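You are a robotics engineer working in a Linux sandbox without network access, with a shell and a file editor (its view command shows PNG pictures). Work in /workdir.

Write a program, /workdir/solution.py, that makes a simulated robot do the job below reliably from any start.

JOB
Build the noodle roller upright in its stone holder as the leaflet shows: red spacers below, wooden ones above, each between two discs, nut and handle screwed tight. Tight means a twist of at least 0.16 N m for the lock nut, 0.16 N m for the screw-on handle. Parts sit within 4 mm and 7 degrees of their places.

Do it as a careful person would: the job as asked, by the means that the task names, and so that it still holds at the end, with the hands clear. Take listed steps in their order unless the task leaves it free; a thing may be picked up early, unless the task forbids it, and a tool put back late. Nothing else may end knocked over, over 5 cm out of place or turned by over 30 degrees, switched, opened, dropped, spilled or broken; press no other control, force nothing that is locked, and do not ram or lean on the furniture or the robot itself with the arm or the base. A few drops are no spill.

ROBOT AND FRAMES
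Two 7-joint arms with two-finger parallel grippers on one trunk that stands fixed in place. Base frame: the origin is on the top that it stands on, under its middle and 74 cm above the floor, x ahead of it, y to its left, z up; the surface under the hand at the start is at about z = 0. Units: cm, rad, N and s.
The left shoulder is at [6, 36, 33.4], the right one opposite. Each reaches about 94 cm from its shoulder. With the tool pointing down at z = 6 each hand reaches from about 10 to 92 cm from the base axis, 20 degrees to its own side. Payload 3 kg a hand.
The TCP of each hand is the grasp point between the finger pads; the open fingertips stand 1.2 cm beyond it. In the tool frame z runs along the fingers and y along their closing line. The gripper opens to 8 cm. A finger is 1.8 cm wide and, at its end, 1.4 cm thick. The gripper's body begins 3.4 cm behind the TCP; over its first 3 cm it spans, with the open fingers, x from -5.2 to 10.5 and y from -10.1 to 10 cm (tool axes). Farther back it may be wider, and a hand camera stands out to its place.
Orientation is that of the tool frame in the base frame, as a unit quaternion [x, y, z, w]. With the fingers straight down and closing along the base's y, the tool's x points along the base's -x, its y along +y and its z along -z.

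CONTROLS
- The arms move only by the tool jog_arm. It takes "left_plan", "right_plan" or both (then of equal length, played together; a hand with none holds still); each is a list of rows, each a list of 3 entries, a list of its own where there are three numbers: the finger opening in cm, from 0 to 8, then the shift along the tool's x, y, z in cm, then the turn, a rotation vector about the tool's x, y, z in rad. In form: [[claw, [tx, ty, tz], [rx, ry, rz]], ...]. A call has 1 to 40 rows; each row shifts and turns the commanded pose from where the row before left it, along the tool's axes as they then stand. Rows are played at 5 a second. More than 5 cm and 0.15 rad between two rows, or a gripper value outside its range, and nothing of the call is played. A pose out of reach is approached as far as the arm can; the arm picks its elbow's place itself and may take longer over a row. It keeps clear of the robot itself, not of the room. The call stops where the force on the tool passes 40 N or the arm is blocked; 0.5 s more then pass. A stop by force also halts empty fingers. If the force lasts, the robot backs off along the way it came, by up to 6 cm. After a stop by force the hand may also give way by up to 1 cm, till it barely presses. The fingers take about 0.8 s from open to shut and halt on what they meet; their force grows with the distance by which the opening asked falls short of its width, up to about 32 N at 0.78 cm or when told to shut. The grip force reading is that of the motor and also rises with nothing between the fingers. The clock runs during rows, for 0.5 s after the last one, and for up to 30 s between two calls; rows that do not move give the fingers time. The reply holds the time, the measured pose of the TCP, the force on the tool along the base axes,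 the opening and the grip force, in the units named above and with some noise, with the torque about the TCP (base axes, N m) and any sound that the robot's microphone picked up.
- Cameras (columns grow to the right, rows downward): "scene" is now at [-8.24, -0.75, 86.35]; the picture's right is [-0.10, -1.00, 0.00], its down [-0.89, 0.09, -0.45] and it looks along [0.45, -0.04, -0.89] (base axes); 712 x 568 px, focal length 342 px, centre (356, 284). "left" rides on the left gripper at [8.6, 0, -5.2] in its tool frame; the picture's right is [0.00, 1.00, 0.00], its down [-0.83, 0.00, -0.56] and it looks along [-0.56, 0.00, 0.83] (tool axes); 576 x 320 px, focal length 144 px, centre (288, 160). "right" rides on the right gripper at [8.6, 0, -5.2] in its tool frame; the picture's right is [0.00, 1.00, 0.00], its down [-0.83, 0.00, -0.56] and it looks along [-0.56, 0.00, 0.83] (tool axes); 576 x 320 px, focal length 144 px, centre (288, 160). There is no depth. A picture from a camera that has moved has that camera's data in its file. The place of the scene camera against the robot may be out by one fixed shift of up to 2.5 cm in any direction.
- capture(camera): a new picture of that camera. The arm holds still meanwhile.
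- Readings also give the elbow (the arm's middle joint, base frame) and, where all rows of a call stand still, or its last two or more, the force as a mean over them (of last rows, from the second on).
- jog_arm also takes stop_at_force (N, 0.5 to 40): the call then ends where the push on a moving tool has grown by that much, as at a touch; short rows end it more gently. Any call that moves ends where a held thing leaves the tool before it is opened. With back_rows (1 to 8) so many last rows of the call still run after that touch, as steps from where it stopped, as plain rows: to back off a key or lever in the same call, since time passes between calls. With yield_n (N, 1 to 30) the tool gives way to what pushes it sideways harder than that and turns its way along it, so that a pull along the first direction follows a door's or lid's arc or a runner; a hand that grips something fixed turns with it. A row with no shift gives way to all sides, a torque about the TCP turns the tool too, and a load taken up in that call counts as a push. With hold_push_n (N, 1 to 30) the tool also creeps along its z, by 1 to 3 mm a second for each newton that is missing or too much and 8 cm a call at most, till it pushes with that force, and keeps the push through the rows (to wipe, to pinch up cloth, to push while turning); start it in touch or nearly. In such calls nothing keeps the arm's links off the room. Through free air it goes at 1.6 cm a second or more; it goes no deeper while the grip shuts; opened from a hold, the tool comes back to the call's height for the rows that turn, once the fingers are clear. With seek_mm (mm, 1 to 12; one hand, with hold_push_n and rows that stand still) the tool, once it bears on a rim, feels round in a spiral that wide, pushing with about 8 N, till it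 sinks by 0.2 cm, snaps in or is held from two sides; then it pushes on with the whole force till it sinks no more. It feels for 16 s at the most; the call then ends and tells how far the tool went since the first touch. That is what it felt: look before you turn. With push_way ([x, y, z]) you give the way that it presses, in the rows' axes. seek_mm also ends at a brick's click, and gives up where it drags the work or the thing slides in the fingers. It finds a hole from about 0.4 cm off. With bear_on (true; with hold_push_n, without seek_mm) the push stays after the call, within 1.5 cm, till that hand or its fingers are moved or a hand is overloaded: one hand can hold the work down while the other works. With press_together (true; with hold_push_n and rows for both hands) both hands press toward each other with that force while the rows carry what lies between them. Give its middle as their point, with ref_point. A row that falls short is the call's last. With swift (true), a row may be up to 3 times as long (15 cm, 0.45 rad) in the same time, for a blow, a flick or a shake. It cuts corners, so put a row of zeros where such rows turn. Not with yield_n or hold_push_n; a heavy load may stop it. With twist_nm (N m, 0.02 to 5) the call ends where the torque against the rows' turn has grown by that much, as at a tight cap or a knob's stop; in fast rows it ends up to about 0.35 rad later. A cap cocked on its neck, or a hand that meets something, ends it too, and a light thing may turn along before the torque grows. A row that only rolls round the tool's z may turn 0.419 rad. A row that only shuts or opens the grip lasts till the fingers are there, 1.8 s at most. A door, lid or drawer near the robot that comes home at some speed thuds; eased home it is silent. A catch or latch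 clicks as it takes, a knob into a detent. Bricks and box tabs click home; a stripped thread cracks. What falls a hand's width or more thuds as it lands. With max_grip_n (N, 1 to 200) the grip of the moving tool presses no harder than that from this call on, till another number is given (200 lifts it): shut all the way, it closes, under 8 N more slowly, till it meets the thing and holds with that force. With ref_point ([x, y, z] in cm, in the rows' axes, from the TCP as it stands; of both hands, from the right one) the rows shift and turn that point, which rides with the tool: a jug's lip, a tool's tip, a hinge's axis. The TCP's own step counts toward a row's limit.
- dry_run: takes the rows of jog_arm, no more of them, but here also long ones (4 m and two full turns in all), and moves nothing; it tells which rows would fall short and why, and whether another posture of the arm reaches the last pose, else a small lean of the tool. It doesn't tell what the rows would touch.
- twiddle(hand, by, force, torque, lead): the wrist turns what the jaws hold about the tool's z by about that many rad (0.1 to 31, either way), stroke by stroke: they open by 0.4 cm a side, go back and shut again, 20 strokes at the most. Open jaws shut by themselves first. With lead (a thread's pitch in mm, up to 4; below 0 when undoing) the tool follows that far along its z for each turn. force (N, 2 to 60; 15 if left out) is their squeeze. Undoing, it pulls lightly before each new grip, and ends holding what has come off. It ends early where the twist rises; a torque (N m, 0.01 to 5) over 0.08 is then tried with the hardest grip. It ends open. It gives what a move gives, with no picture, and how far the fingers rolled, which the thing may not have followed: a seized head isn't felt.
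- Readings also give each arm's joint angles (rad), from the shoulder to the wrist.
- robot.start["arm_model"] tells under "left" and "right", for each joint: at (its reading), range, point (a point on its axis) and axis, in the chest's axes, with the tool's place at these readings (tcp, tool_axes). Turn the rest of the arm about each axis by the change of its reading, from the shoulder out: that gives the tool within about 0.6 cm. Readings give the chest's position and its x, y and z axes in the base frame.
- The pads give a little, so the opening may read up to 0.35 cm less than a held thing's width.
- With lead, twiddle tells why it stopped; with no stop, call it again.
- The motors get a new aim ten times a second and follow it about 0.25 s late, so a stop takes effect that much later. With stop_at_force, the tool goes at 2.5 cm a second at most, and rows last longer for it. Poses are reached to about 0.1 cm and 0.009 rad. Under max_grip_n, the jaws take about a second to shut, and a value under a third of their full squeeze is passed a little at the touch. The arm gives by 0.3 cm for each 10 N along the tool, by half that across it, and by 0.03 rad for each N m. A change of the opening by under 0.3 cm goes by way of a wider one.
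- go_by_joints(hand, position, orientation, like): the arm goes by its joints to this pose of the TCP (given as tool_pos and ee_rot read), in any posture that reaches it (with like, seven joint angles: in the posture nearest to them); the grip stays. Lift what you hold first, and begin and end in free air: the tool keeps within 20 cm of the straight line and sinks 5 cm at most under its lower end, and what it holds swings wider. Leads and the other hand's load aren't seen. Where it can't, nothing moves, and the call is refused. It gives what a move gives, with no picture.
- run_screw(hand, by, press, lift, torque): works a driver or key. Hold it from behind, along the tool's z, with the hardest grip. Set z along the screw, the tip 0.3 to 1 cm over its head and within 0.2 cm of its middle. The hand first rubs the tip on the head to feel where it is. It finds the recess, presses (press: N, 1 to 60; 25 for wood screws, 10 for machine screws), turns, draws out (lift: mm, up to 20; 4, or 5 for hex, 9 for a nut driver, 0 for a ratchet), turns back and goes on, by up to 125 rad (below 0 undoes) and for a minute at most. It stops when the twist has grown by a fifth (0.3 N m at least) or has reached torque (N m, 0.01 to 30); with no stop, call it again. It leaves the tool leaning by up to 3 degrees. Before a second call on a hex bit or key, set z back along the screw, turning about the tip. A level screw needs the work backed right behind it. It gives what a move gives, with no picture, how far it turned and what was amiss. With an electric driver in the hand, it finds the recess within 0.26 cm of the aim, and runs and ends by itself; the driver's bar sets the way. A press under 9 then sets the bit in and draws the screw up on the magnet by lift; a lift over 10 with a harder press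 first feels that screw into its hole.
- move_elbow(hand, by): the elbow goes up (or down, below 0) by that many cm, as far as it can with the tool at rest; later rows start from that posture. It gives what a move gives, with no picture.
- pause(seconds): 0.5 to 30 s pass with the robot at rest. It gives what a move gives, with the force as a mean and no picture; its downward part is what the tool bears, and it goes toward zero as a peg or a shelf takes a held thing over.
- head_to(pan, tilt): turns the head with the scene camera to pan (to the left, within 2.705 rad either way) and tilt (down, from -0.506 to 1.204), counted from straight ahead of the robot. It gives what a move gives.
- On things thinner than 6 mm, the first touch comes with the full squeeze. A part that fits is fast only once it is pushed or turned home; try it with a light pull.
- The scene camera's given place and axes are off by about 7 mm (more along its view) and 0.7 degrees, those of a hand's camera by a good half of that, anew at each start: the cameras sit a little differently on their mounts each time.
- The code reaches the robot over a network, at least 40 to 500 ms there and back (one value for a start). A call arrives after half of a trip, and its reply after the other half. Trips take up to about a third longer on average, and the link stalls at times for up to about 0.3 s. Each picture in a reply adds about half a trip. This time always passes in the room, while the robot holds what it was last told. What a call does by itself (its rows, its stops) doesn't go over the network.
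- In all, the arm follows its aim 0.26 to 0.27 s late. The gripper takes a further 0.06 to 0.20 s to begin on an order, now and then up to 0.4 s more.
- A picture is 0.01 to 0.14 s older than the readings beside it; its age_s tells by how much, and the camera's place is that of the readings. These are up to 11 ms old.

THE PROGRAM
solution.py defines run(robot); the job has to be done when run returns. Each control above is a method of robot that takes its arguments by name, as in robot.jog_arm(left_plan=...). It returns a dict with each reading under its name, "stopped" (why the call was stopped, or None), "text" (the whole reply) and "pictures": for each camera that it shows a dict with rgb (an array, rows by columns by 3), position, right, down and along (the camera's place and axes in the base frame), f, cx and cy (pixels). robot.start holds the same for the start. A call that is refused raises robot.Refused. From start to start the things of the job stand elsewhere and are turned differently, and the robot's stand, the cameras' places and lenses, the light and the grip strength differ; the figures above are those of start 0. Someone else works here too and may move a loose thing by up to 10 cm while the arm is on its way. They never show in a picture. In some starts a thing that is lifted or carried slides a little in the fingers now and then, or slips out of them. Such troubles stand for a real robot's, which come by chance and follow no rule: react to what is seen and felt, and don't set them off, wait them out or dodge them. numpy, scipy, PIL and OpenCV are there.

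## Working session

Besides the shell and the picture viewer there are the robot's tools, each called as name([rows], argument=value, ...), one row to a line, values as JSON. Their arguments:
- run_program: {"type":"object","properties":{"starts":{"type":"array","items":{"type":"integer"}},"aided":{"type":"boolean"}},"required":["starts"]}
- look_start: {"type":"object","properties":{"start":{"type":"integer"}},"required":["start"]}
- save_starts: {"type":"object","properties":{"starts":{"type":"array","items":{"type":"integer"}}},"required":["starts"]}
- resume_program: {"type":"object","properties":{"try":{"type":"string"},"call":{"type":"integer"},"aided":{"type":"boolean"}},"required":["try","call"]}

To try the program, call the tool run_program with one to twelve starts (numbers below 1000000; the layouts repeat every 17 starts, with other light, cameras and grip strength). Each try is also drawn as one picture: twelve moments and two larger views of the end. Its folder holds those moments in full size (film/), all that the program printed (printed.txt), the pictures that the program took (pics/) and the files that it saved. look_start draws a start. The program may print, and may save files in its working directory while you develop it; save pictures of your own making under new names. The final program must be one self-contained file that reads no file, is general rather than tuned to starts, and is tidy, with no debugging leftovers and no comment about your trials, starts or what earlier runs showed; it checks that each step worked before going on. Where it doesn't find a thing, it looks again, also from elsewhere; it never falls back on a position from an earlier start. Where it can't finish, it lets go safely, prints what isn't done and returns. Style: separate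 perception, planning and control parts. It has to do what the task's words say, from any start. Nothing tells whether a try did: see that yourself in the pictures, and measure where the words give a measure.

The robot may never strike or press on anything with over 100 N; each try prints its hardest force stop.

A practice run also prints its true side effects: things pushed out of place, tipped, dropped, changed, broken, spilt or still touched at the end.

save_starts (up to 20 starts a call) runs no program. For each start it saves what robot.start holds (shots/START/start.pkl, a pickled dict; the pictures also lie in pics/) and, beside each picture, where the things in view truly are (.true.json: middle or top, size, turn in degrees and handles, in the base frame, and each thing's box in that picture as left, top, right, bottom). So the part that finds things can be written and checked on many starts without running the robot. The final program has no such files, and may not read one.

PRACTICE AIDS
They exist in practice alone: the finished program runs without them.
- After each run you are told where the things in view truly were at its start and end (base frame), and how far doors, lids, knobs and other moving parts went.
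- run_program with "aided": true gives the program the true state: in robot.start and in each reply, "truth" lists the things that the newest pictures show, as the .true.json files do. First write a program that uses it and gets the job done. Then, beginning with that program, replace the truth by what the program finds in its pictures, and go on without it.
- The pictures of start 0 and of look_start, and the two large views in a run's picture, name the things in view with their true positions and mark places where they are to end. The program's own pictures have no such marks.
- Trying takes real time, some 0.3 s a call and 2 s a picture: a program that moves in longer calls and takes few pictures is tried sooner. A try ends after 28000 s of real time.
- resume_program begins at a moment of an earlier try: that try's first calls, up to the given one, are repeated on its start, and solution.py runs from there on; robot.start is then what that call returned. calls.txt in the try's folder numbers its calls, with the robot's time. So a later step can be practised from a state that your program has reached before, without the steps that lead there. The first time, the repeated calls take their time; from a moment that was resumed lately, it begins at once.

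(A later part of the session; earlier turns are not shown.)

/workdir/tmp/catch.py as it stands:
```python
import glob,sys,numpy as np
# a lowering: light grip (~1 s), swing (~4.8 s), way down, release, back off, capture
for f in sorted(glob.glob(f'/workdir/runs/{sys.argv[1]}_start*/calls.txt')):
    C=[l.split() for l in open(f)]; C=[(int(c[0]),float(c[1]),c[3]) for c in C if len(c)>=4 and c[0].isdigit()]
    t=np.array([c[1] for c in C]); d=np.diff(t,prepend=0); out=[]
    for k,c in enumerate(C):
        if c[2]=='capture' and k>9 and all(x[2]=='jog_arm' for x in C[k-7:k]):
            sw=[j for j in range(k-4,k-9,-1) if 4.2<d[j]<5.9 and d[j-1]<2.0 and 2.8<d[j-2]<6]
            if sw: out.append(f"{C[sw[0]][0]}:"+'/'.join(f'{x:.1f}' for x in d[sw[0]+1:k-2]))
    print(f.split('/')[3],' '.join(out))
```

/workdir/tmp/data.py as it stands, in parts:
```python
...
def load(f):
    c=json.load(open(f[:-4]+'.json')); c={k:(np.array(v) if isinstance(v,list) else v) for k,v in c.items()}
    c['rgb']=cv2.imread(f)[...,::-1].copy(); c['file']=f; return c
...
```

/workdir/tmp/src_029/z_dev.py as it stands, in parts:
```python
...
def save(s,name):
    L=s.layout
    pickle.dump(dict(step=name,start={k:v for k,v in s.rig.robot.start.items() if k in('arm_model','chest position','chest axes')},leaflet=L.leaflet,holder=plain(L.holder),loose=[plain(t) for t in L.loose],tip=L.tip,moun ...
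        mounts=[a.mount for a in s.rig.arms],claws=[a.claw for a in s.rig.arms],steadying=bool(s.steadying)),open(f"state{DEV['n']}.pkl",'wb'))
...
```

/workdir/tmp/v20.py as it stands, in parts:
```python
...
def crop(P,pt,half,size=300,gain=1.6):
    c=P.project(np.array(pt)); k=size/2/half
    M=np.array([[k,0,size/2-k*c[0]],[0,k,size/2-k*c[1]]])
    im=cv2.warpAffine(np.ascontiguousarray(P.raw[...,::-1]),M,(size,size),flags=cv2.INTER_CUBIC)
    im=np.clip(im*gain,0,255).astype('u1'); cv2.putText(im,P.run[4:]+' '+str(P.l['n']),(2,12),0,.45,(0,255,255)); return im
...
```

run_program(starts=[124,125,126,127,128,129,130,131,132,133,134,135], aided=false)

```text
start 124: the program ran to its end; ended at 1518 s after 783 calls; force stops 0; side effects: none; picture: runs/031_start124/film.png
truly, at the start (base frame, cm): roller spindle middle [17.1, 11.2, 1.0], turned 138.0 degrees; fluted disc middle [20.0, -21.4, 2.2], turned -91.0 degrees; short spacer middle [27.5, -4.8, 0.6], turned -123.0 degrees; fluted disc middle [19.9, -29.6, 2.2], turned -91.0 degrees; short spacer middle [35.9, 6.1, 0.6], turned 61.0 degrees; fluted disc middle [19.7, -37.8, 2.2], turned -91.0 degrees; short spacer middle [36.5, 13.5, 0.6], turned -85.0 degrees; fluted disc middle [19.6, -46.0, 2.2], turned -91.0 degrees; long spacer middle [31.8, 14.4, 1.3], turned 177.0 degrees; fluted disc middle [27.9, -25.6, 2.2], turned -91.0 degrees; long spacer middle [43.0, 4.3, 1.3], turned -89.0 degrees; fluted disc middle [27.8, -33.8, 2.2], turned -91.0 degrees; long spacer middle [46.4, 12.8, 1.3], turned -101.0 degrees; fluted disc middle [27.6, -42.0, 2.2], turned -91.0 degrees; lock nut middle [26.7, 27.2, 0.6], turned -119.0 degrees; screw-on handle middle [39.8, 27.8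, 4.0], turned -89.0 degrees
truly, at the end (base frame, cm): roller spindle middle [36.5, -8.4, 14.2], turned -125.0 degrees; fluted disc middle [36.6, -8.4, 14.8], turned -38.0 degrees; fluted disc middle [36.5, -8.4, 21.1], turned -149.0 degrees; fluted disc middle [36.5, -8.5, 24.2], turned -95.0 degrees; fluted disc middle [36.6, -8.5, 18.0], turned -134.0 degrees; long spacer middle [36.5, -8.5, 22.7], turned 89.0 degrees; fluted disc middle [36.5, -8.4, 9.3], turned 131.0 degrees; long spacer middle [36.5, -8.5, 16.4], turned 78.0 degrees; fluted disc middle [36.6, -8.4, 11.1], turned -129.0 degrees; long spacer middle [36.5, -8.4, 19.5], turned 107.0 degrees; fluted disc middle [36.6, -8.4, 13.0], turned -173.0 degrees; lock nut middle [36.5, -8.4, 25.3], turned -74.0 degrees; screw-on handle middle [36.5, -8.4, 29.9], turned -114.0 degrees; peg board middle [23.8, -33.8, 1.2], turned -91.0 degrees; leaflet middle [56.5, -13.5, 13.3], turned -92.0 degrees
Setback in screwing the lock nut tight: the fingers do not hold the lock nut by its width
The roller stands in its holder, with the nut and the handle tight.

start 125: the program ran to its end; ended at 1383 s after 710 calls; force stops 0; side effects: none; picture: runs/031_start125/film.png
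truly, at the start (base frame, cm): roller spindle middle [24.0, 19.5, 1.0], turned 171.0 degrees; fluted disc middle [29.3, -23.3, 2.2], turned -73.0 degrees; short spacer middle [26.7, 2.4, 0.6], turned -116.0 degrees; fluted disc middle [31.8, -31.1, 2.2], turned -73.0 degrees; short spacer middle [33.8, 18.7, 0.6], turned -97.0 degrees; fluted disc middle [34.2, -39.0, 2.2], turned -73.0 degrees; short spacer middle [40.1, 5.8, 0.6], turned -117.0 degrees; fluted disc middle [36.6, -46.8, 2.2], turned -73.0 degrees; long spacer middle [33.8, 12.3, 1.3], turned -67.0 degrees; fluted disc middle [38.2, -24.8, 2.2], turned -73.0 degrees; long spacer middle [47.3, 2.0, 1.3], turned -76.0 degrees; fluted disc middle [40.6, -32.7, 2.2], turned -73.0 degrees; long spacer middle [46.1, 13.9, 1.3], turned 48.0 degrees; fluted disc middle [43.1, -40.5, 2.2], turned -73.0 degrees; lock nut middle [40.9, 26.1, 0.6], turned -65.0 degrees; screw-on handle middle [43.3, 20.2, 4.0], turned -120.0 degrees
truly, at the end (base frame, cm): roller spindle middle [36.6, -8.5, 14.2], turned -150.0 degrees; fluted disc middle [36.6, -8.5, 24.2], turned -175.0 degrees; fluted disc middle [36.6, -8.5, 18.0], turned 95.0 degrees; fluted disc middle [36.5, -8.5, 21.1], turned -145.0 degrees; fluted disc middle [36.6, -8.5, 14.8], turned -56.0 degrees; long spacer middle [36.6, -8.5, 22.7], turned -79.0 degrees; fluted disc middle [36.6, -8.5, 13.0], turned -52.0 degrees; long spacer middle [36.5, -8.4, 16.4], turned -121.0 degrees; fluted disc middle [36.6, -8.4, 11.1], turned 14.0 degrees; long spacer middle [36.6, -8.5, 19.5], turned -117.0 degrees; fluted disc middle [36.6, -8.5, 9.3], turned -116.0 degrees; lock nut middle [36.6, -8.5, 25.3], turned -31.0 degrees; screw-on handle middle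 [36.6, -8.5, 29.9], turned -126.0 degrees; peg board middle [36.8, -33.9, 1.2], turned -73.0 degrees; leaflet middle [64.1, -17.5, 13.3], turned -91.0 degrees
Setback in part 4 of the stack (red spacer): the fingers do not hold the red spacer by its width
The roller stands in its holder, with the nut and the handle tight.

start 126: the program ran to its end; ended at 1491 s after 730 calls; force stops 0; side effects: none; picture: runs/031_start126/film.png
truly, at the start (base frame, cm): roller spindle middle [12.4, 4.1, 1.0], turned 161.0 degrees; fluted disc middle [28.5, -32.3, 2.2], turned -111.0 degrees; short spacer middle [38.4, -9.1, 0.6], turned -81.0 degrees; fluted disc middle [25.5, -39.9, 2.2], turned -111.0 degrees; short spacer middle [38.6, 10.8, 0.6], turned -86.0 degrees; short spacer middle [30.7, 5.5, 0.6], turned 76.0 degrees; long spacer middle [23.9, -0.6, 1.3], turned -107.0 degrees; fluted disc middle [34.5, -38.9, 2.2], turned -111.0 degrees; long spacer middle [42.0, -4.3, 1.3], turned -81.0 degrees; fluted disc middle [31.6, -46.6, 2.2], turned -111.0 degrees; long spacer middle [35.9, 1.2, 1.3], turned -91.0 degrees; fluted disc middle [28.6, -54.3, 2.2], turned -111.0 degrees; lock nut middle [30.0, 17.5, 0.6], turned -93.0 degrees; screw-on handle middle [42.7, 16.0, 4.0], turned -59.0 degrees; leaflet middle [58.4, -15.9, 13.3], turned -81.0 degrees; stone holder middle [36.5, -18.5, 2.5], turned -90.0 degrees
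truly, at the end (base frame, cm): roller spindle middle [36.5, -18.4, 14.2], turned -114.0 degrees; fluted disc middle [36.6, -18.4, 24.2], turned 15.0 degrees; fluted disc middle [36.5, -18.4, 21.1], turned 136.0 degrees; fluted disc middle [36.5, -18.5, 14.8], turned -101.0 degrees; fluted disc middle [36.5, -18.5, 18.0], turned 164.0 degrees; long spacer middle [36.5, -18.4, 16.4], turned -98.0 degrees; fluted disc middle [36.5, -18.5, 13.0], turned 140.0 degrees; long spacer middle [36.5, -18.4, 22.7], turned -104.0 degrees; fluted disc middle [36.5, -18.4, 9.3], turned 51.0 degrees; long spacer middle [36.5, -18.3, 19.5], turned -38.0 degrees; fluted disc middle [36.5, -18.4, 11.1], turned 50.0 degrees; lock nut middle [36.5, -18.4, 25.3], turned 81.0 degrees; screw-on handle middle [36.5, -18.4, 29.9], turned -97.0 degrees; peg board middle [27.8, -45.1, 1.2], turned -111.0 degrees; stone holder middle [36.5, -18.5, 2.5], turned -90.0 degrees; leaflet middle [58.4, -15.9, 13.3], turned -81.0 degrees
The roller stands in its holder, with the nut and the handle tight.

start 127: the program ran to its end; ended at 1634 s after 914 calls; force stops 0; side effects: none; picture: runs/031_start127/film.png
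truly, at the start (base frame, cm): roller spindle middle [26.3, 22.4, 1.0], turned 167.0 degrees; fluted disc middle [28.4, -24.6, 2.2], turned -79.0 degrees; short spacer middle [39.7, 2.7, 0.6], turned -77.0 degrees; fluted disc middle [29.9, -32.7, 2.2], turned -79.0 degrees; short spacer middle [33.1, 10.5, 0.6], turned 43.0 degrees; fluted disc middle [31.4, -40.8, 2.2], turned -79.0 degrees; short spacer middle [47.2, 1.0, 0.6], turned -77.0 degrees; fluted disc middle [33.0, -48.8, 2.2], turned -79.0 degrees; long spacer middle [27.3, -1.3, 1.3], turned -111.0 degrees; fluted disc middle [37.0, -27.2, 2.2], turned -79.0 degrees; long spacer middle [45.8, 7.0, 1.3], turned -119.0 degrees; fluted disc middle [38.6, -35.3, 2.2], turned -79.0 degrees; long spacer middle [46.2, 13.9, 1.3], turned 160.0 degrees; fluted disc middle [40.1, -43.3, 2.2], turned -79.0 degrees; lock nut middle [21.4, 24.4, 0.6], turned -91.0 degrees; screw-on handle middle [41.8, 28.6, 4.0], turned -85.0 degrees
truly, at the end (base frame, cm): roller spindle middle [36.6, -8.5, 14.2], turned -125.0 degrees; fluted disc middle [36.6, -8.4, 24.2], turned -126.0 degrees; fluted disc middle [36.6, -8.4, 13.0], turned 54.0 degrees; fluted disc middle [36.6, -8.5, 11.1], turned -169.0 degrees; fluted disc middle [36.6, -8.5, 21.1], turned 90.0 degrees; long spacer middle [36.6, -8.4, 22.7], turned -108.0 degrees; fluted disc middle [36.6, -8.4, 18.0], turned -48.0 degrees; long spacer middle [36.6, -8.4, 19.5], turned -144.0 degrees; fluted disc middle [36.6, -8.4, 14.8], turned -39.0 degrees; long spacer middle [36.7, -8.5, 16.4], turned 87.0 degrees; fluted disc middle [36.6, -8.4, 9.3], turned -50.0 degrees; lock nut middle [36.6, -8.4, 25.3], turned -86.0 degrees; screw-on handle middle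 [36.6, -8.4, 29.9], turned -96.0 degrees; peg board middle [34.6, -36.0, 1.2], turned -79.0 degrees
Setback in part 4 of the stack (red spacer): the fingers do not hold the red spacer by its width
Setback in part 4 of the stack (red spacer): the red spacer or a part beside it is no longer where it was
Setback in part 6 of the stack (red spacer): the red spacer has slipped from the fingers
Setback in part 13 of the stack (disc): the disc has slipped from the fingers
Setback in screwing the handle tight: the handle has slipped from the fingers
The roller stands in its holder, with the nut and the handle tight.

start 128: the program ran to its end; ended at 1295 s after 680 calls; force stops 0; side effects: none; picture: runs/031_start128/film.png
truly, at the start (base frame, cm): roller spindle middle [16.9, 19.9, 1.0], turned 158.0 degrees; fluted disc middle [32.5, -23.7, 2.2], turned -98.0 degrees; short spacer middle [27.3, 0.4, 0.6], turned -92.0 degrees; fluted disc middle [31.3, -31.8, 2.2], turned -98.0 degrees; short spacer middle [41.3, 6.1, 0.6], turned -99.0 degrees; fluted disc middle [30.1, -39.9, 2.2], turned -98.0 degrees; short spacer middle [32.2, 10.8, 0.6], turned -85.0 degrees; fluted disc middle [28.9, -48.0, 2.2], turned -98.0 degrees; long spacer middle [21.2, 1.0, 1.3], turned -88.0 degrees; fluted disc middle [39.8, -28.9, 2.2], turned -98.0 degrees; long spacer middle [32.9, 5.1, 1.3], turned 171.0 degrees; fluted disc middle [38.6, -37.1, 2.2], turned -98.0 degrees; long spacer middle [40.6, 12.7, 1.3], turned -110.0 degrees; fluted disc middle [37.4, -45.2, 2.2], turned -98.0 degrees; lock nut middle [29.3, 28.8, 0.6], turned -90.0 degrees; screw-on handle middle [36.5, 27.2, 4.0], turned -100.0 degrees
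truly, at the end (base frame, cm): roller spindle middle [31.5, -8.4, 14.2], turned -83.0 degrees; fluted disc middle [31.5, -8.4, 24.2], turned -159.0 degrees; fluted disc middle [31.6, -8.5, 18.0], turned 76.0 degrees; fluted disc middle [31.5, -8.5, 13.0], turned 158.0 degrees; fluted disc middle [31.5, -8.5, 11.1], turned 116.0 degrees; long spacer middle [31.6, -8.4, 19.5], turned 172.0 degrees; fluted disc middle [31.5, -8.5, 9.3], turned -99.0 degrees; long spacer middle [31.6, -8.5, 16.4], turned 157.0 degrees; fluted disc middle [31.5, -8.5, 21.1], turned -65.0 degrees; long spacer middle [31.5, -8.4, 22.7], turned -134.0 degrees; fluted disc middle [31.6, -8.5, 14.8], turned -60.0 degrees; lock nut middle [31.5, -8.4, 25.3], turned -160.0 degrees; screw-on handle middle [31.5, -8.4, 29.9], turned -173.0 degrees; peg board middle [34.7, -36.5, 1.2], turned -98.0 degrees
The roller stands in its holder, with the nut and the handle tight.

start 129: the program ran to its end; ended at 1570 s after 908 calls; force stops 0; side effects: none; picture: runs/031_start129/film.png
truly, at the start (base frame, cm): roller spindle middle [14.7, 8.7, 1.0], turned 161.0 degrees; fluted disc middle [31.7, -23.7, 2.2], turned -90.0 degrees; short spacer middle [27.3, 0.9, 0.6], turned 136.0 degrees; fluted disc middle [31.7, -31.9, 2.2], turned -90.0 degrees; short spacer middle [29.1, 16.9, 0.6], turned -62.0 degrees; fluted disc middle [31.8, -40.1, 2.2], turned -90.0 degrees; short spacer middle [40.5, 10.8, 0.6], turned -74.0 degrees; fluted disc middle [31.8, -48.3, 2.2], turned -90.0 degrees; long spacer middle [26.6, 11.0, 1.3], turned -72.0 degrees; fluted disc middle [39.7, -27.7, 2.2], turned -90.0 degrees; long spacer middle [40.6, 3.9, 1.3], turned -110.0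 degrees; fluted disc middle [39.8, -35.9, 2.2], turned -90.0 degrees; long spacer middle [46.8, 7.1, 1.3], turned -71.0 degrees; fluted disc middle [39.8, -44.1, 2.2], turned -90.0 degrees; lock nut middle [27.9, 22.4, 0.6], turned -99.0 degrees; screw-on handle middle [46.1, 16.0, 4.0], turned -105.0 degrees
truly, at the end (base frame, cm): roller spindle middle [36.5, -8.5, 14.2], turned -96.0 degrees; fluted disc middle [36.4, -8.5, 24.2], turned 159.0 degrees; fluted disc middle [36.4, -8.5, 21.1], turned 69.0 degrees; fluted disc middle [36.4, -8.5, 14.8], turned -170.0 degrees; fluted disc middle [36.4, -8.5, 18.0], turned -171.0 degrees; long spacer middle [36.5, -8.5, 19.5], turned -36.0 degrees; fluted disc middle [36.5, -8.5, 11.1], turned -52.0 degrees; long spacer middle [36.5, -8.4, 16.4], turned -126.0 degrees; fluted disc middle [36.5, -8.5, 13.0], turned -37.0 degrees; long spacer middle [36.4, -8.6, 22.7], turned -65.0 degrees; fluted disc middle [36.5, -8.5, 9.3], turned -22.0 degrees; lock nut middle [36.5, -8.5, 25.3], turned -106.0 degrees; screw-on handle middle [36.5, -8.5, 29.9], turned -97.0 degrees; peg board middle [35.8, -35.9, 1.2], turned -90.0 degrees; leaflet middle [57.9, -18.8, 13.3], turned -86.0 degrees
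Setback in part 10 of the stack (wooden spacer): the wooden spacer has slipped from the fingers
Setback in part 10 of the stack (wooden spacer): the wooden spacer has slipped from the fingers
Setback in screwing the lock nut tight: the lock nut does not go over the tip
The roller stands in its holder, with the nut and the handle tight.

start 130: the program ran to its end; ended at 1420 s after 760 calls; force stops 0; side effects: none; picture: runs/031_start130/film.png
truly, at the start (base frame, cm): roller spindle middle [13.1, 11.2, 1.0], turned 145.0 degrees; fluted disc middle [33.1, -25.3, 2.2], turned -104.0 degrees; short spacer middle [14.8, -12.9, 0.6], turned -79.0 degrees; fluted disc middle [31.1, -33.3, 2.2], turned -104.0 degrees; short spacer middle [23.5, 13.6, 0.6], turned -94.0 degrees; fluted disc middle [29.2, -41.2, 2.2], turned -104.0 degrees; short spacer middle [34.2, 8.5, 0.6], turned -107.0 degrees; fluted disc middle [27.2, -49.2, 2.2], turned -104.0 degrees; long spacer middle [27.5, 6.2, 1.3], turned 72.0 degrees; fluted disc middle [39.9, -31.2, 2.2], turned -104.0 degrees; long spacer middle [44.0, -12.9, 1.3], turned -100.0 degrees; fluted disc middle [37.9, -39.2, 2.2], turned -104.0 degrees; long spacer middle [37.0, 13.9, 1.3], turned -46.0 degrees; fluted disc middle [36.0, -47.1, 2.2], turned -104.0 degrees; lock nut middle [30.9, 17.6, 0.6], turned -65.0 degrees; screw-on handle middle [35.0, 23.5, 4.0], turned -111.0 degrees
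truly, at the end (base frame, cm): roller spindle middle [31.4, -13.6, 14.2], turned -92.0 degrees; fluted disc middle [31.4, -13.6, 21.1], turned -67.0 degrees; fluted disc middle [31.4, -13.6, 13.0], turned 46.0 degrees; fluted disc middle [31.4, -13.6, 24.2], turned -179.0 degrees; fluted disc middle [31.5, -13.6, 11.1], turned 69.0 degrees; long spacer middle [31.4, -13.5, 19.5], turned 127.0 degrees; fluted disc middle [31.4, -13.6, 9.3], turned -126.0 degrees; long spacer middle [31.4, -13.6, 22.7], turned -110.0 degrees; fluted disc middle [31.4, -13.6, 18.0], turned -127.0 degrees; long spacer middle [31.4, -13.5, 16.4], turned -22.0 degrees; fluted disc middle [31.4, -13.6, 14.8], turned -11.0 degrees; lock nut middle [31.4, -13.6, 25.3], turned -161.0 degrees; screw-on handle middle [31.4, -13.6, 29.9], turned -180.0 degrees; peg board middle [34.1, -38.2, 1.2], turned -104.0 degrees; leaflet middle [57.8, -12.3, 13.3], turned -88.0 degrees
The roller stands in its holder, with the nut and the handle tight.

start 131: the program ran to its end; ended at 1698 s after 792 calls; force stops 0; side effects: none; picture: runs/031_start131/film.png
truly, at the start (base frame, cm): roller spindle middle [23.4, 15.9, 1.0], turned 166.0 degrees; fluted disc middle [32.9, -24.8, 2.2], turned -84.0 degrees; short spacer middle [27.1, -3.1, 0.6], turned -158.0 degrees; fluted disc middle [33.7, -33.0, 2.2], turned -84.0 degrees; short spacer middle [31.9, 19.0, 0.6], turned -62.0 degrees; fluted disc middle [34.5, -41.2, 2.2], turned -84.0 degrees; short spacer middle [50.0, 11.6, 0.6], turned -86.0 degrees; fluted disc middle [35.3, -49.3, 2.2], turned -84.0 degrees; long spacer middle [32.2, 11.8, 1.3], turned -101.0 degrees; fluted disc middle [41.2, -28.1,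 2.2], turned -84.0 degrees; long spacer middle [38.9, 4.8, 1.3], turned -119.0 degrees; fluted disc middle [42.0, -36.3, 2.2], turned -84.0 degrees; long spacer middle [45.4, 17.1, 1.3], turned -80.0 degrees; fluted disc middle [42.8, -44.5, 2.2], turned -84.0 degrees; lock nut middle [32.4, 28.2, 0.6], turned 31.0 degrees; screw-on handle middle [42.5, 24.7, 4.0], turned 159.0 degrees
truly, at the end (base frame, cm): roller spindle middle [36.5, -8.5, 14.2], turned -113.0 degrees; fluted disc middle [36.5, -8.5, 24.2], turned 164.0 degrees; fluted disc middle [36.5, -8.5, 21.1], turned 93.0 degrees; fluted disc middle [36.5, -8.5, 14.8], turned 76.0 degrees; fluted disc middle [36.5, -8.5, 18.0], turned -30.0 degrees; long spacer middle [36.5, -8.5, 22.7], turned -107.0 degrees; fluted disc middle [36.6, -8.5, 13.0], turned -126.0 degrees; long spacer middle [36.5, -8.5, 16.4], turned -159.0 degrees; fluted disc middle [36.5, -8.5, 11.1], turned -50.0 degrees; long spacer middle [36.5, -8.4, 19.5], turned -171.0 degrees; fluted disc middle [36.5, -8.4, 9.3], turned -142.0 degrees; lock nut middle [36.5, -8.5, 25.3], turned -155.0 degrees; screw-on handle middle [36.5, -8.5, 29.9], turned 147.0 degrees; peg board middle [38.0, -36.7, 1.2], turned -84.0 degrees
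Setback in part 4 of the stack (red spacer): the red spacer or a part beside it is no longer where it was
Setback in part 4 of the stack (red spacer): the red spacer or a part beside it is no longer where it was
Setback in part 4 of the stack (red spacer): the red spacer or a part beside it is no longer where it was
The roller stands in its holder, with the nut and the handle tight.

start 132: the program ran to its end; ended at 1450 s after 746 calls; force stops 0; side effects: none; picture: runs/031_start132/film.png
truly, at the start (base frame, cm): roller spindle middle [16.2, 6.6, 1.0], turned -170.0 degrees; fluted disc middle [30.6, -35.2, 2.2], turned -82.0 degrees; short spacer middle [21.1, -15.7, 0.6], turned -136.0 degrees; fluted disc middle [31.7, -43.3, 2.2], turned -82.0 degrees; short spacer middle [33.4, -4.5, 0.6], turned 54.0 degrees; fluted disc middle [32.9, -51.5, 2.2], turned -82.0 degrees; short spacer middle [45.4, 1.1, 0.6], turned -66.0 degrees; fluted disc middle [34.0, -59.6, 2.2], turned -82.0 degrees; long spacer middle [27.1, -11.5, 1.3], turned -113.0 degrees; fluted disc middle [39.1, -38.1, 2.2], turned -82.0 degrees; long spacer middle [43.0, -6.7, 1.3], turned -105.0 degrees; fluted disc middle [40.2, -46.3, 2.2], turned -82.0 degrees; long spacer middle [52.5, 3.3, 1.3], turned -97.0 degrees; fluted disc middle [41.4, -54.4, 2.2], turned -82.0 degrees; lock nut middle [27.3, 12.5, 0.6], turned -114.0 degrees; screw-on handle middle [44.8, 7.2, 4.0], turned -94.0 degrees
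truly, at the end (base frame, cm): roller spindle middle [36.4, -18.5, 14.2], turned -109.0 degrees; fluted disc middle [36.4, -18.5, 24.2], turned -146.0 degrees; fluted disc middle [36.4, -18.5, 14.8], turned -170.0 degrees; fluted disc middle [36.4, -18.5, 21.1], turned 65.0 degrees; fluted disc middle [36.4, -18.5, 11.1], turned -1.0 degrees; long spacer middle [36.5, -18.5, 22.7], turned -99.0 degrees; fluted disc middle [36.5, -18.5, 18.0], turned -68.0 degrees; long spacer middle [36.5, -18.4, 16.4], turned -179.0 degrees; fluted disc middle [36.5, -18.5, 13.0], turned 176.0 degrees; long spacer middle [36.5, -18.5, 19.5], turned 146.0 degrees; fluted disc middle [36.5, -18.5, 9.3], turned -105.0 degrees; lock nut middle [36.5, -18.5, 25.3], turned 169.0 degrees; screw-on handle middle [36.5, -18.5, 29.9], turned -97.0 degrees; peg board middle [36.3, -46.8, 1.2], turned -82.0 degrees; leaflet middle [60.0, -31.0, 13.3], turned -97.0 degrees; stone holder middle [36.5, -18.5, 2.5], turned -90.0 degrees
Setback in standing the spindle in the holder: the spindle or a part beside it is no longer where it was
Setback in part 2 of the stack (red spacer): the red spacer or a part beside it is no longer where it was
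The roller stands in its holder, with the nut and the handle tight.

start 133: the program ran to its end; ended at 1639 s after 795 calls; force stops 0; side effects: none; picture: runs/031_start133/film.png
truly, at the start (base frame, cm): roller spindle middle [16.0, 6.9, 1.0], turned -178.0 degrees; fluted disc middle [26.2, -22.2, 2.2], turned -104.0 degrees; short spacer middle [31.8, 5.7, 0.6], turned -71.0 degrees; fluted disc middle [24.2, -30.2, 2.2], turned -104.0 degrees; short spacer middle [28.7, 18.7, 0.6], turned -87.0 degrees; fluted disc middle [22.2, -38.1, 2.2], turned -104.0 degrees; short spacer middle [36.9, 6.5, 0.6], turned -81.0 degrees; long spacer middle [31.7, 11.9, 1.3], turned -60.0 degrees; fluted disc middle [33.0, -28.2, 2.2], turned -104.0 degrees; long spacer middle [42.7, 6.3, 1.3], turned -104.0 degrees; fluted disc middle [31.0, -36.1, 2.2], turned -104.0 degrees; long spacer middle [42.0, 16.5, 1.3], turned 124.0 degrees; fluted disc middle [29.0, -44.1, 2.2], turned -104.0 degrees; lock nut middle [26.1, 12.4, 0.6], turned -67.0 degrees; screw-on handle middle [39.3, 26.6, 4.0], turned -66.0 degrees; leaflet middle [61.1, -0.2, 13.3], turned -92.0 degrees
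truly, at the end (base frame, cm): roller spindle middle [36.6, -8.5, 14.2], turned -106.0 degrees; fluted disc middle [36.6, -8.5, 14.8], turned 136.0 degrees; fluted disc middle [36.6, -8.4, 18.0], turned -15.0 degrees; fluted disc middle [36.6, -8.5, 24.2], turned 31.0 degrees; fluted disc middle [36.6, -8.5, 21.1], turned -120.0 degrees; long spacer middle [36.6, -8.5, 22.7], turned -62.0 degrees; fluted disc middle [36.6, -8.5, 13.0], turned 31.0 degrees; long spacer middle [36.6, -8.5, 16.4], turned -131.0 degrees; fluted disc middle [36.6, -8.5, 11.1], turned 88.0 degrees; long spacer middle [36.6, -8.5, 19.5], turned 75.0 degrees; fluted disc middle [36.6, -8.5, 9.3], turned 87.0 degrees; lock nut middle [36.6, -8.5, 25.3], turned -123.0 degrees; screw-on handle middle [36.6, -8.5, 29.9], turned -80.0 degrees; peg board middle [27.1, -35.1, 1.2], turned -104.0 degrees
Setback in screwing the lock nut tight: the fingers do not hold the lock nut by its width
The roller stands in its holder, with the nut and the handle tight.

start 134: the program ran to its end; ended at 1382 s after 731 calls; force stops 0; side effects: none; picture: runs/031_start134/film.png
truly, at the start (base frame, cm): roller spindle middle [15.5, 9.6, 1.0], turned 136.0 degrees; fluted disc middle [27.5, -25.1, 2.2], turned -78.0 degrees; short spacer middle [20.1, -7.2, 0.6], turned -84.0 degrees; fluted disc middle [29.2, -33.1, 2.2], turned -78.0 degrees; short spacer middle [34.1, 15.7, 0.6], turned 131.0 degrees; fluted disc middle [31.0, -41.1, 2.2], turned -78.0 degrees; short spacer middle [44.5, 11.8, 0.6], turned -98.0 degrees; fluted disc middle [32.7, -49.1, 2.2], turned -78.0 degrees; long spacer middle [34.8, 10.3, 1.3], turned -87.0 degrees; fluted disc middle [36.2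, -27.4, 2.2], turned -78.0 degrees; long spacer middle [42.4, 0.4, 1.3], turned -76.0 degrees; fluted disc middle [37.9, -35.4, 2.2], turned -78.0 degrees; long spacer middle [28.3, 10.8, 1.3], turned -77.0 degrees; fluted disc middle [39.6, -43.4, 2.2], turned -78.0 degrees; lock nut middle [29.1, 26.7, 0.6], turned -113.0 degrees; screw-on handle middle [38.5, 23.2, 4.0], turned -82.0 degrees
truly, at the end (base frame, cm): roller spindle middle [36.6, -8.5, 14.2], turned -137.0 degrees; fluted disc middle [36.6, -8.5, 21.1], turned 78.0 degrees; fluted disc middle [36.6, -8.5, 24.2], turned 106.0 degrees; fluted disc middle [36.6, -8.5, 11.1], turned 178.0 degrees; fluted disc middle [36.6, -8.5, 13.0], turned 179.0 degrees; long spacer middle [36.6, -8.5, 16.4], turned -108.0 degrees; fluted disc middle [36.6, -8.5, 18.0], turned -162.0 degrees; long spacer middle [36.6, -8.5, 22.7], turned -70.0 degrees; fluted disc middle [36.6, -8.5, 14.8], turned -43.0 degrees; long spacer middle [36.6, -8.5, 19.5], turned -102.0 degrees; fluted disc middle [36.6, -8.5, 9.3], turned -61.0 degrees; lock nut middle [36.6, -8.5, 25.3], turned 105.0 degrees; screw-on handle middle [36.6, -8.5, 29.9], turned 175.0 degrees; peg board middle [34.0, -36.3, 1.2], turned -78.0 degrees
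Setback in part 8 of the stack (wooden spacer): the wooden spacer has slipped from the fingers
The roller stands in its holder, with the nut and the handle tight.

start 135: the program ran to its end; ended at 1334 s after 740 calls; force stops 0; side effects: none; picture: runs/031_start135/film.png
truly, at the start (base frame, cm): roller spindle middle [17.9, 17.7, 1.0], turned 137.0 degrees; fluted disc middle [19.1, -14.1, 2.2], turned -75.0 degrees; short spacer middle [31.8, 14.7, 0.6], turned -3.0 degrees; fluted disc middle [21.3, -22.0, 2.2], turned -75.0 degrees; short spacer middle [34.5, 29.6, 0.6], turned 0.0 degrees; fluted disc middle [23.4, -29.9, 2.2], turned -75.0 degrees; short spacer middle [39.7, 22.1, 0.6], turned -84.0 degrees; fluted disc middle [25.5, -37.9, 2.2], turned -75.0 degrees; long spacer middle [45.9, 11.1, 1.3], turned -96.0 degrees; fluted disc middle [27.9, -16.0, 2.2], turned -75.0 degrees; long spacer middle [40.7, 15.8, 1.3], turned -114.0 degrees; fluted disc middle [30.0, -23.9, 2.2], turned -75.0 degrees; long spacer middle [34.0, 22.9, 1.3], turned -70.0 degrees; fluted disc middle [32.2, -31.8, 2.2], turned -75.0 degrees; lock nut middle [27.9, 37.0, 0.6], turned -76.0 degrees; screw-on handle middle [42.7, 38.8, 4.0], turned 15.0 degrees
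truly, at the end (base frame, cm): roller spindle middle [36.5, 1.5, 14.2], turned -147.0 degrees; fluted disc middle [36.5, 1.5, 13.0], turned 134.0 degrees; fluted disc middle [36.5, 1.5, 24.2], turned 93.0 degrees; fluted disc middle [36.5, 1.5, 21.1], turned -87.0 degrees; fluted disc middle [36.5, 1.5, 18.0], turned -58.0 degrees; long spacer middle [36.5, 1.5, 19.5], turned -72.0 degrees; fluted disc middle [36.5, 1.6, 14.8], turned 46.0 degrees; long spacer middle [36.5, 1.5, 16.4], turned -132.0 degrees; fluted disc middle [36.5, 1.5, 11.1], turned 49.0 degrees; fluted disc middle [36.5, 1.5, 9.3], turned -163.0 degrees; lock nut middle [36.5, 1.5, 25.3], turned 2.0 degrees; screw-on handle middle [36.5, 1.5, 29.9], turned -28.0 degrees; peg board middle [26.2, -24.9, 1.2], turned -75.0 degrees; leaflet middle [60.4, 6.9, 13.3], turned -93.0 degrees
Setback in screwing the handle tight: the handle has slipped from the fingers
The roller stands in its holder, with the nut and the handle tight.
```

```bash
cd /workdir; cmp solution.py runs/031_start135/solution.py && cmp solution.py runs/030_start112/solution.py && echo same file; python3 tmp/catch.py 031; python3 - <<'E'
import glob,json,numpy as np
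from PIL import Image,ImageDraw
H={124:(36.5,-8.4),125:(36.6,-8.5),126:(36.5,-18.4),127:(36.6,-8.5),128:(31.5,-8.4),129:(36.5,-8.5),130:(31.4,-13.6),131:(36.5,-8.5),132:(36.4,-18.5),133:(36.6,-8.5),134:(36.6,-8.5),135:(36.5,1.5)}
M=Image.new('RGB',(6*240,2*480))
for i,(s,h) in enumerate(H.items()):
    f=sorted(glob.glob(f'runs/031_start{s}/pics/*left.png'),key=lambda p:int(p.split('/')[-1].split('_')[0]))[-1]
    c=json.load(open(f[:-4]+'.json')); im=Image.open(f).convert('RGB')
    d=np.array([*h,19.])-c['position']; u=288+144*d@c['right']/(d@c['along']); v=160+144*d@c['down']/(d@c['along'])
    im=im.crop((int(u-40),int(v-100),int(u+40),int(v+60))).resize((240,480),Image.LANCZOS); ImageDraw.Draw(im).text((3,3),str(s),fill='yellow')
    M.paste(im,(i%6*240,i//6*480))
M.save('tmp/ends031.png')
E
for s in 131 129 135; do echo $s; ls runs/031_start$s/pics/*.png | xargs -n1 basename | sed 's/.png//;s/_left/L/;s/_right/R/;s/_scene/S/' | tr '\n' ' '; echo; done; cat runs/03[01]_start*/printed.txt | grep Setback | sed 's/.*: //' | sort | uniq -c
```

```text
same file
031_start124 106:7.6 135:7.2 168:6.5 196:6.3 228:5.9 259:5.9 326:4.5 355:3.9 384:3.3
031_start125 123:7.1 149:6.8 219:6.4 249:6.0 277:5.5 305:5.3 332:4.5 366:3.9 394:3.3 426:2.7
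031_start126 145:7.6 175:7.2 207:6.8 236:6.3 270:6.0 329:5.2 357:4.5 385:4.0 414:3.4 444:2.7
031_start127 119:7.0 151:6.6 259:6.2 358:5.4 383:5.0 410:4.4 462:3.1
031_start128 96:7.5 125:7.0 152:6.6 183:6.2 215:6.0 272:5.0 300:4.5 330:3.9 357:3.3 385:2.6
031_start129 121:7.0 177:6.2 203:5.8 233:5.4 290:4.4 324:3.8 472:2.6
031_start130 153:7.4 183:7.0 213:6.6 241:6.3 305:5.4 341:5.0 370:4.5 424:3.2
031_start131 99:7.5 126:7.3 156:6.9 304:6.5 330:6.1 361:5.7 390:5.3 417:4.7 443:4.1 470:3.5 500:2.9
031_start132 163:7.4 228:7.1 254:6.7 281:6.3 306:5.9 392:4.4 418:3.9 446:3.2 475:2.7
031_start133 158:7.7 185:7.3 214:6.9 244:6.4 275:6.0 305:5.6 335:5.3 363:4.6 394:4.1 421:3.5 454:2.9
031_start134 96:7.3 125:7.1 153:6.6 185:6.2 214:5.9 243:5.4 271:5.3 402:3.2 433:2.7
031_start135 90:7.4 117:6.8 152:6.6 181:6.1 213:5.9 243:5.4 276:5.2 302:4.5 363:3.2
131
000L 000R 000S 011S 012L 013R 017L 020L 022L 029L 033L 035R 038R 041R 043R 046R 047L 054L 073R 078R 094L 097L 102R 110R 120R 133R 137L 142L 152L 164L 168R 172R 186R 197R 200L 206L 212S 213L 214R 218L 222L 224L 229L 233L 235R 238R 240R 242R 244R 245L 252L 257S 258L 259R 263L 268L 270L 273L 276L 278R 280R 282R 284R 287R 288L 294L 300S 301L 302R 305L 310L 312L 314L 318L 320R 322R 324R 326R 328R 329L 335L 344L 355L 359R 363R 373R 383R 386L 392L 411L 420L 423R 429R 440R 452R 456L 461L 470L 480L 484R 488R 496R 507R 511L 516L 526L 535L 540R 545R 557R 567R 571L 577L 587L 595L 599R 604R 620R 629R 632L 637L 663L 750L 756L 765L 851L 
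129
000L 000R 000S 010S 011L 012R 016L 019L 021L 027L 031L 033R 036R 039R 041R 043R 045L 052L 071R 074R 088L 092L 095R 100R 113R 125R 130L 134L 144L 156L 159R 164R 174R 187R 191L 196L 206L 218L 222R 227R 236R 246R 251L 256L 268L 280L 283R 288R 303R 313R 317L 322L 332L 342L 346R 350R 378R 388R 391L 395L 403S 404L 405R 409L 411L 413L 418L 422L 424R 428R 431R 433R 435R 436L 441L 451S 452L 453R 457L 459L 461L 463L 466L 468R 471R 476R 479R 481R 482L 488L 497L 510L 515R 520R 533R 543R 547L 555L 564L 572L 577R 583R 610R 616R 619L 625L 648L 655L 718S 719L 720R 724L 726L 731L 734L 738L 740R 742R 745R 747R 749R 750L 757L 777L 867L 873L 882L 968L 
135
000L 000R 000S 008S 009L 010R 015L 017L 020L 023L 026L 028R 031R 034R 036R 039R 040L 048L 064R 067R 082L 085L 088R 094R 106R 118R 123L 127L 137L 149L 153R 159R 177R 190R 195L 200L 212L 224L 229R 235R 247R 260R 264L 270L 280L 292L 296R 303R 316R 328R 330L 335L 344L 355L 359R 364R 380R 393R 397L 401L 411L 422L 426R 431R 443R 453R 456L 461L 474L 482L 486R 491R 504R 514R 516L 521L 547L 636L 641L 653S 654L 655R 659L 661L 663L 665L 669L 671R 674R 677R 679R 681R 682L 687L 707L 795L 
      2 the disc has slipped from the fingers
      2 the fingers do not hold the lock nut by its width
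      3 the fingers do not hold the red spacer by its width
      2 the handle has slipped from the fingers
      1 the lock nut does not go over the tip
      3 the lock nut has slipped from the fingers
      1 the lock nut or a part beside it is no longer where it was
      1 the red spacer has slipped from the fingers
      5 the red spacer or a part beside it is no longer where it was
      3 the spindle or a part beside it is no longer where it was
      5 the wooden spacer has slipped from the fingers
```

View /workdir/tmp/ends031.png

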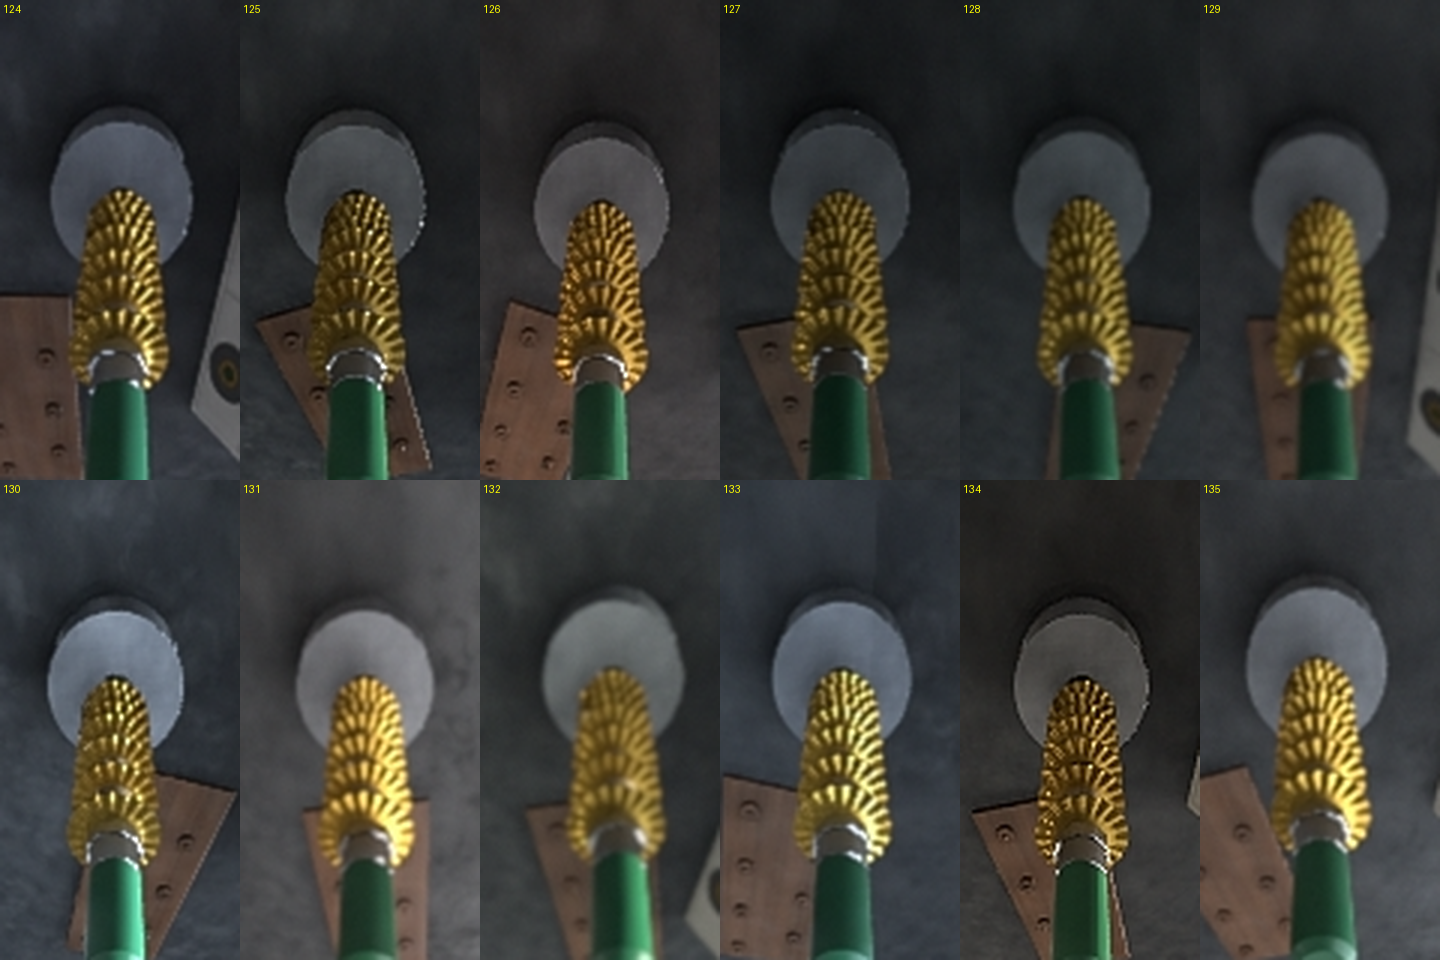

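```bash
cd /workdir; python3 - <<'E'
from PIL import Image,ImageDraw
L=[(131,'200_left'),(131,'206_left'),(131,'252_left'),(131,'294_left'),(131,'335_left'),(135,'482_left'),(129,'648_left'),(129,'655_left'),(129,'777_left')]
M=Image.new('RGB',(3*576,3*320))
for i,(s,n) in enumerate(L):
    im=Image.open(f'runs/031_start{s}/pics/{n}.png').convert('RGB'); ImageDraw.Draw(im).text((3,3),f'{s} {n}',fill='yellow'); M.paste(im,(i%3*576,i//3*320))
M.save('tmp/odd031.png')
E
```

```text
(no output)
```

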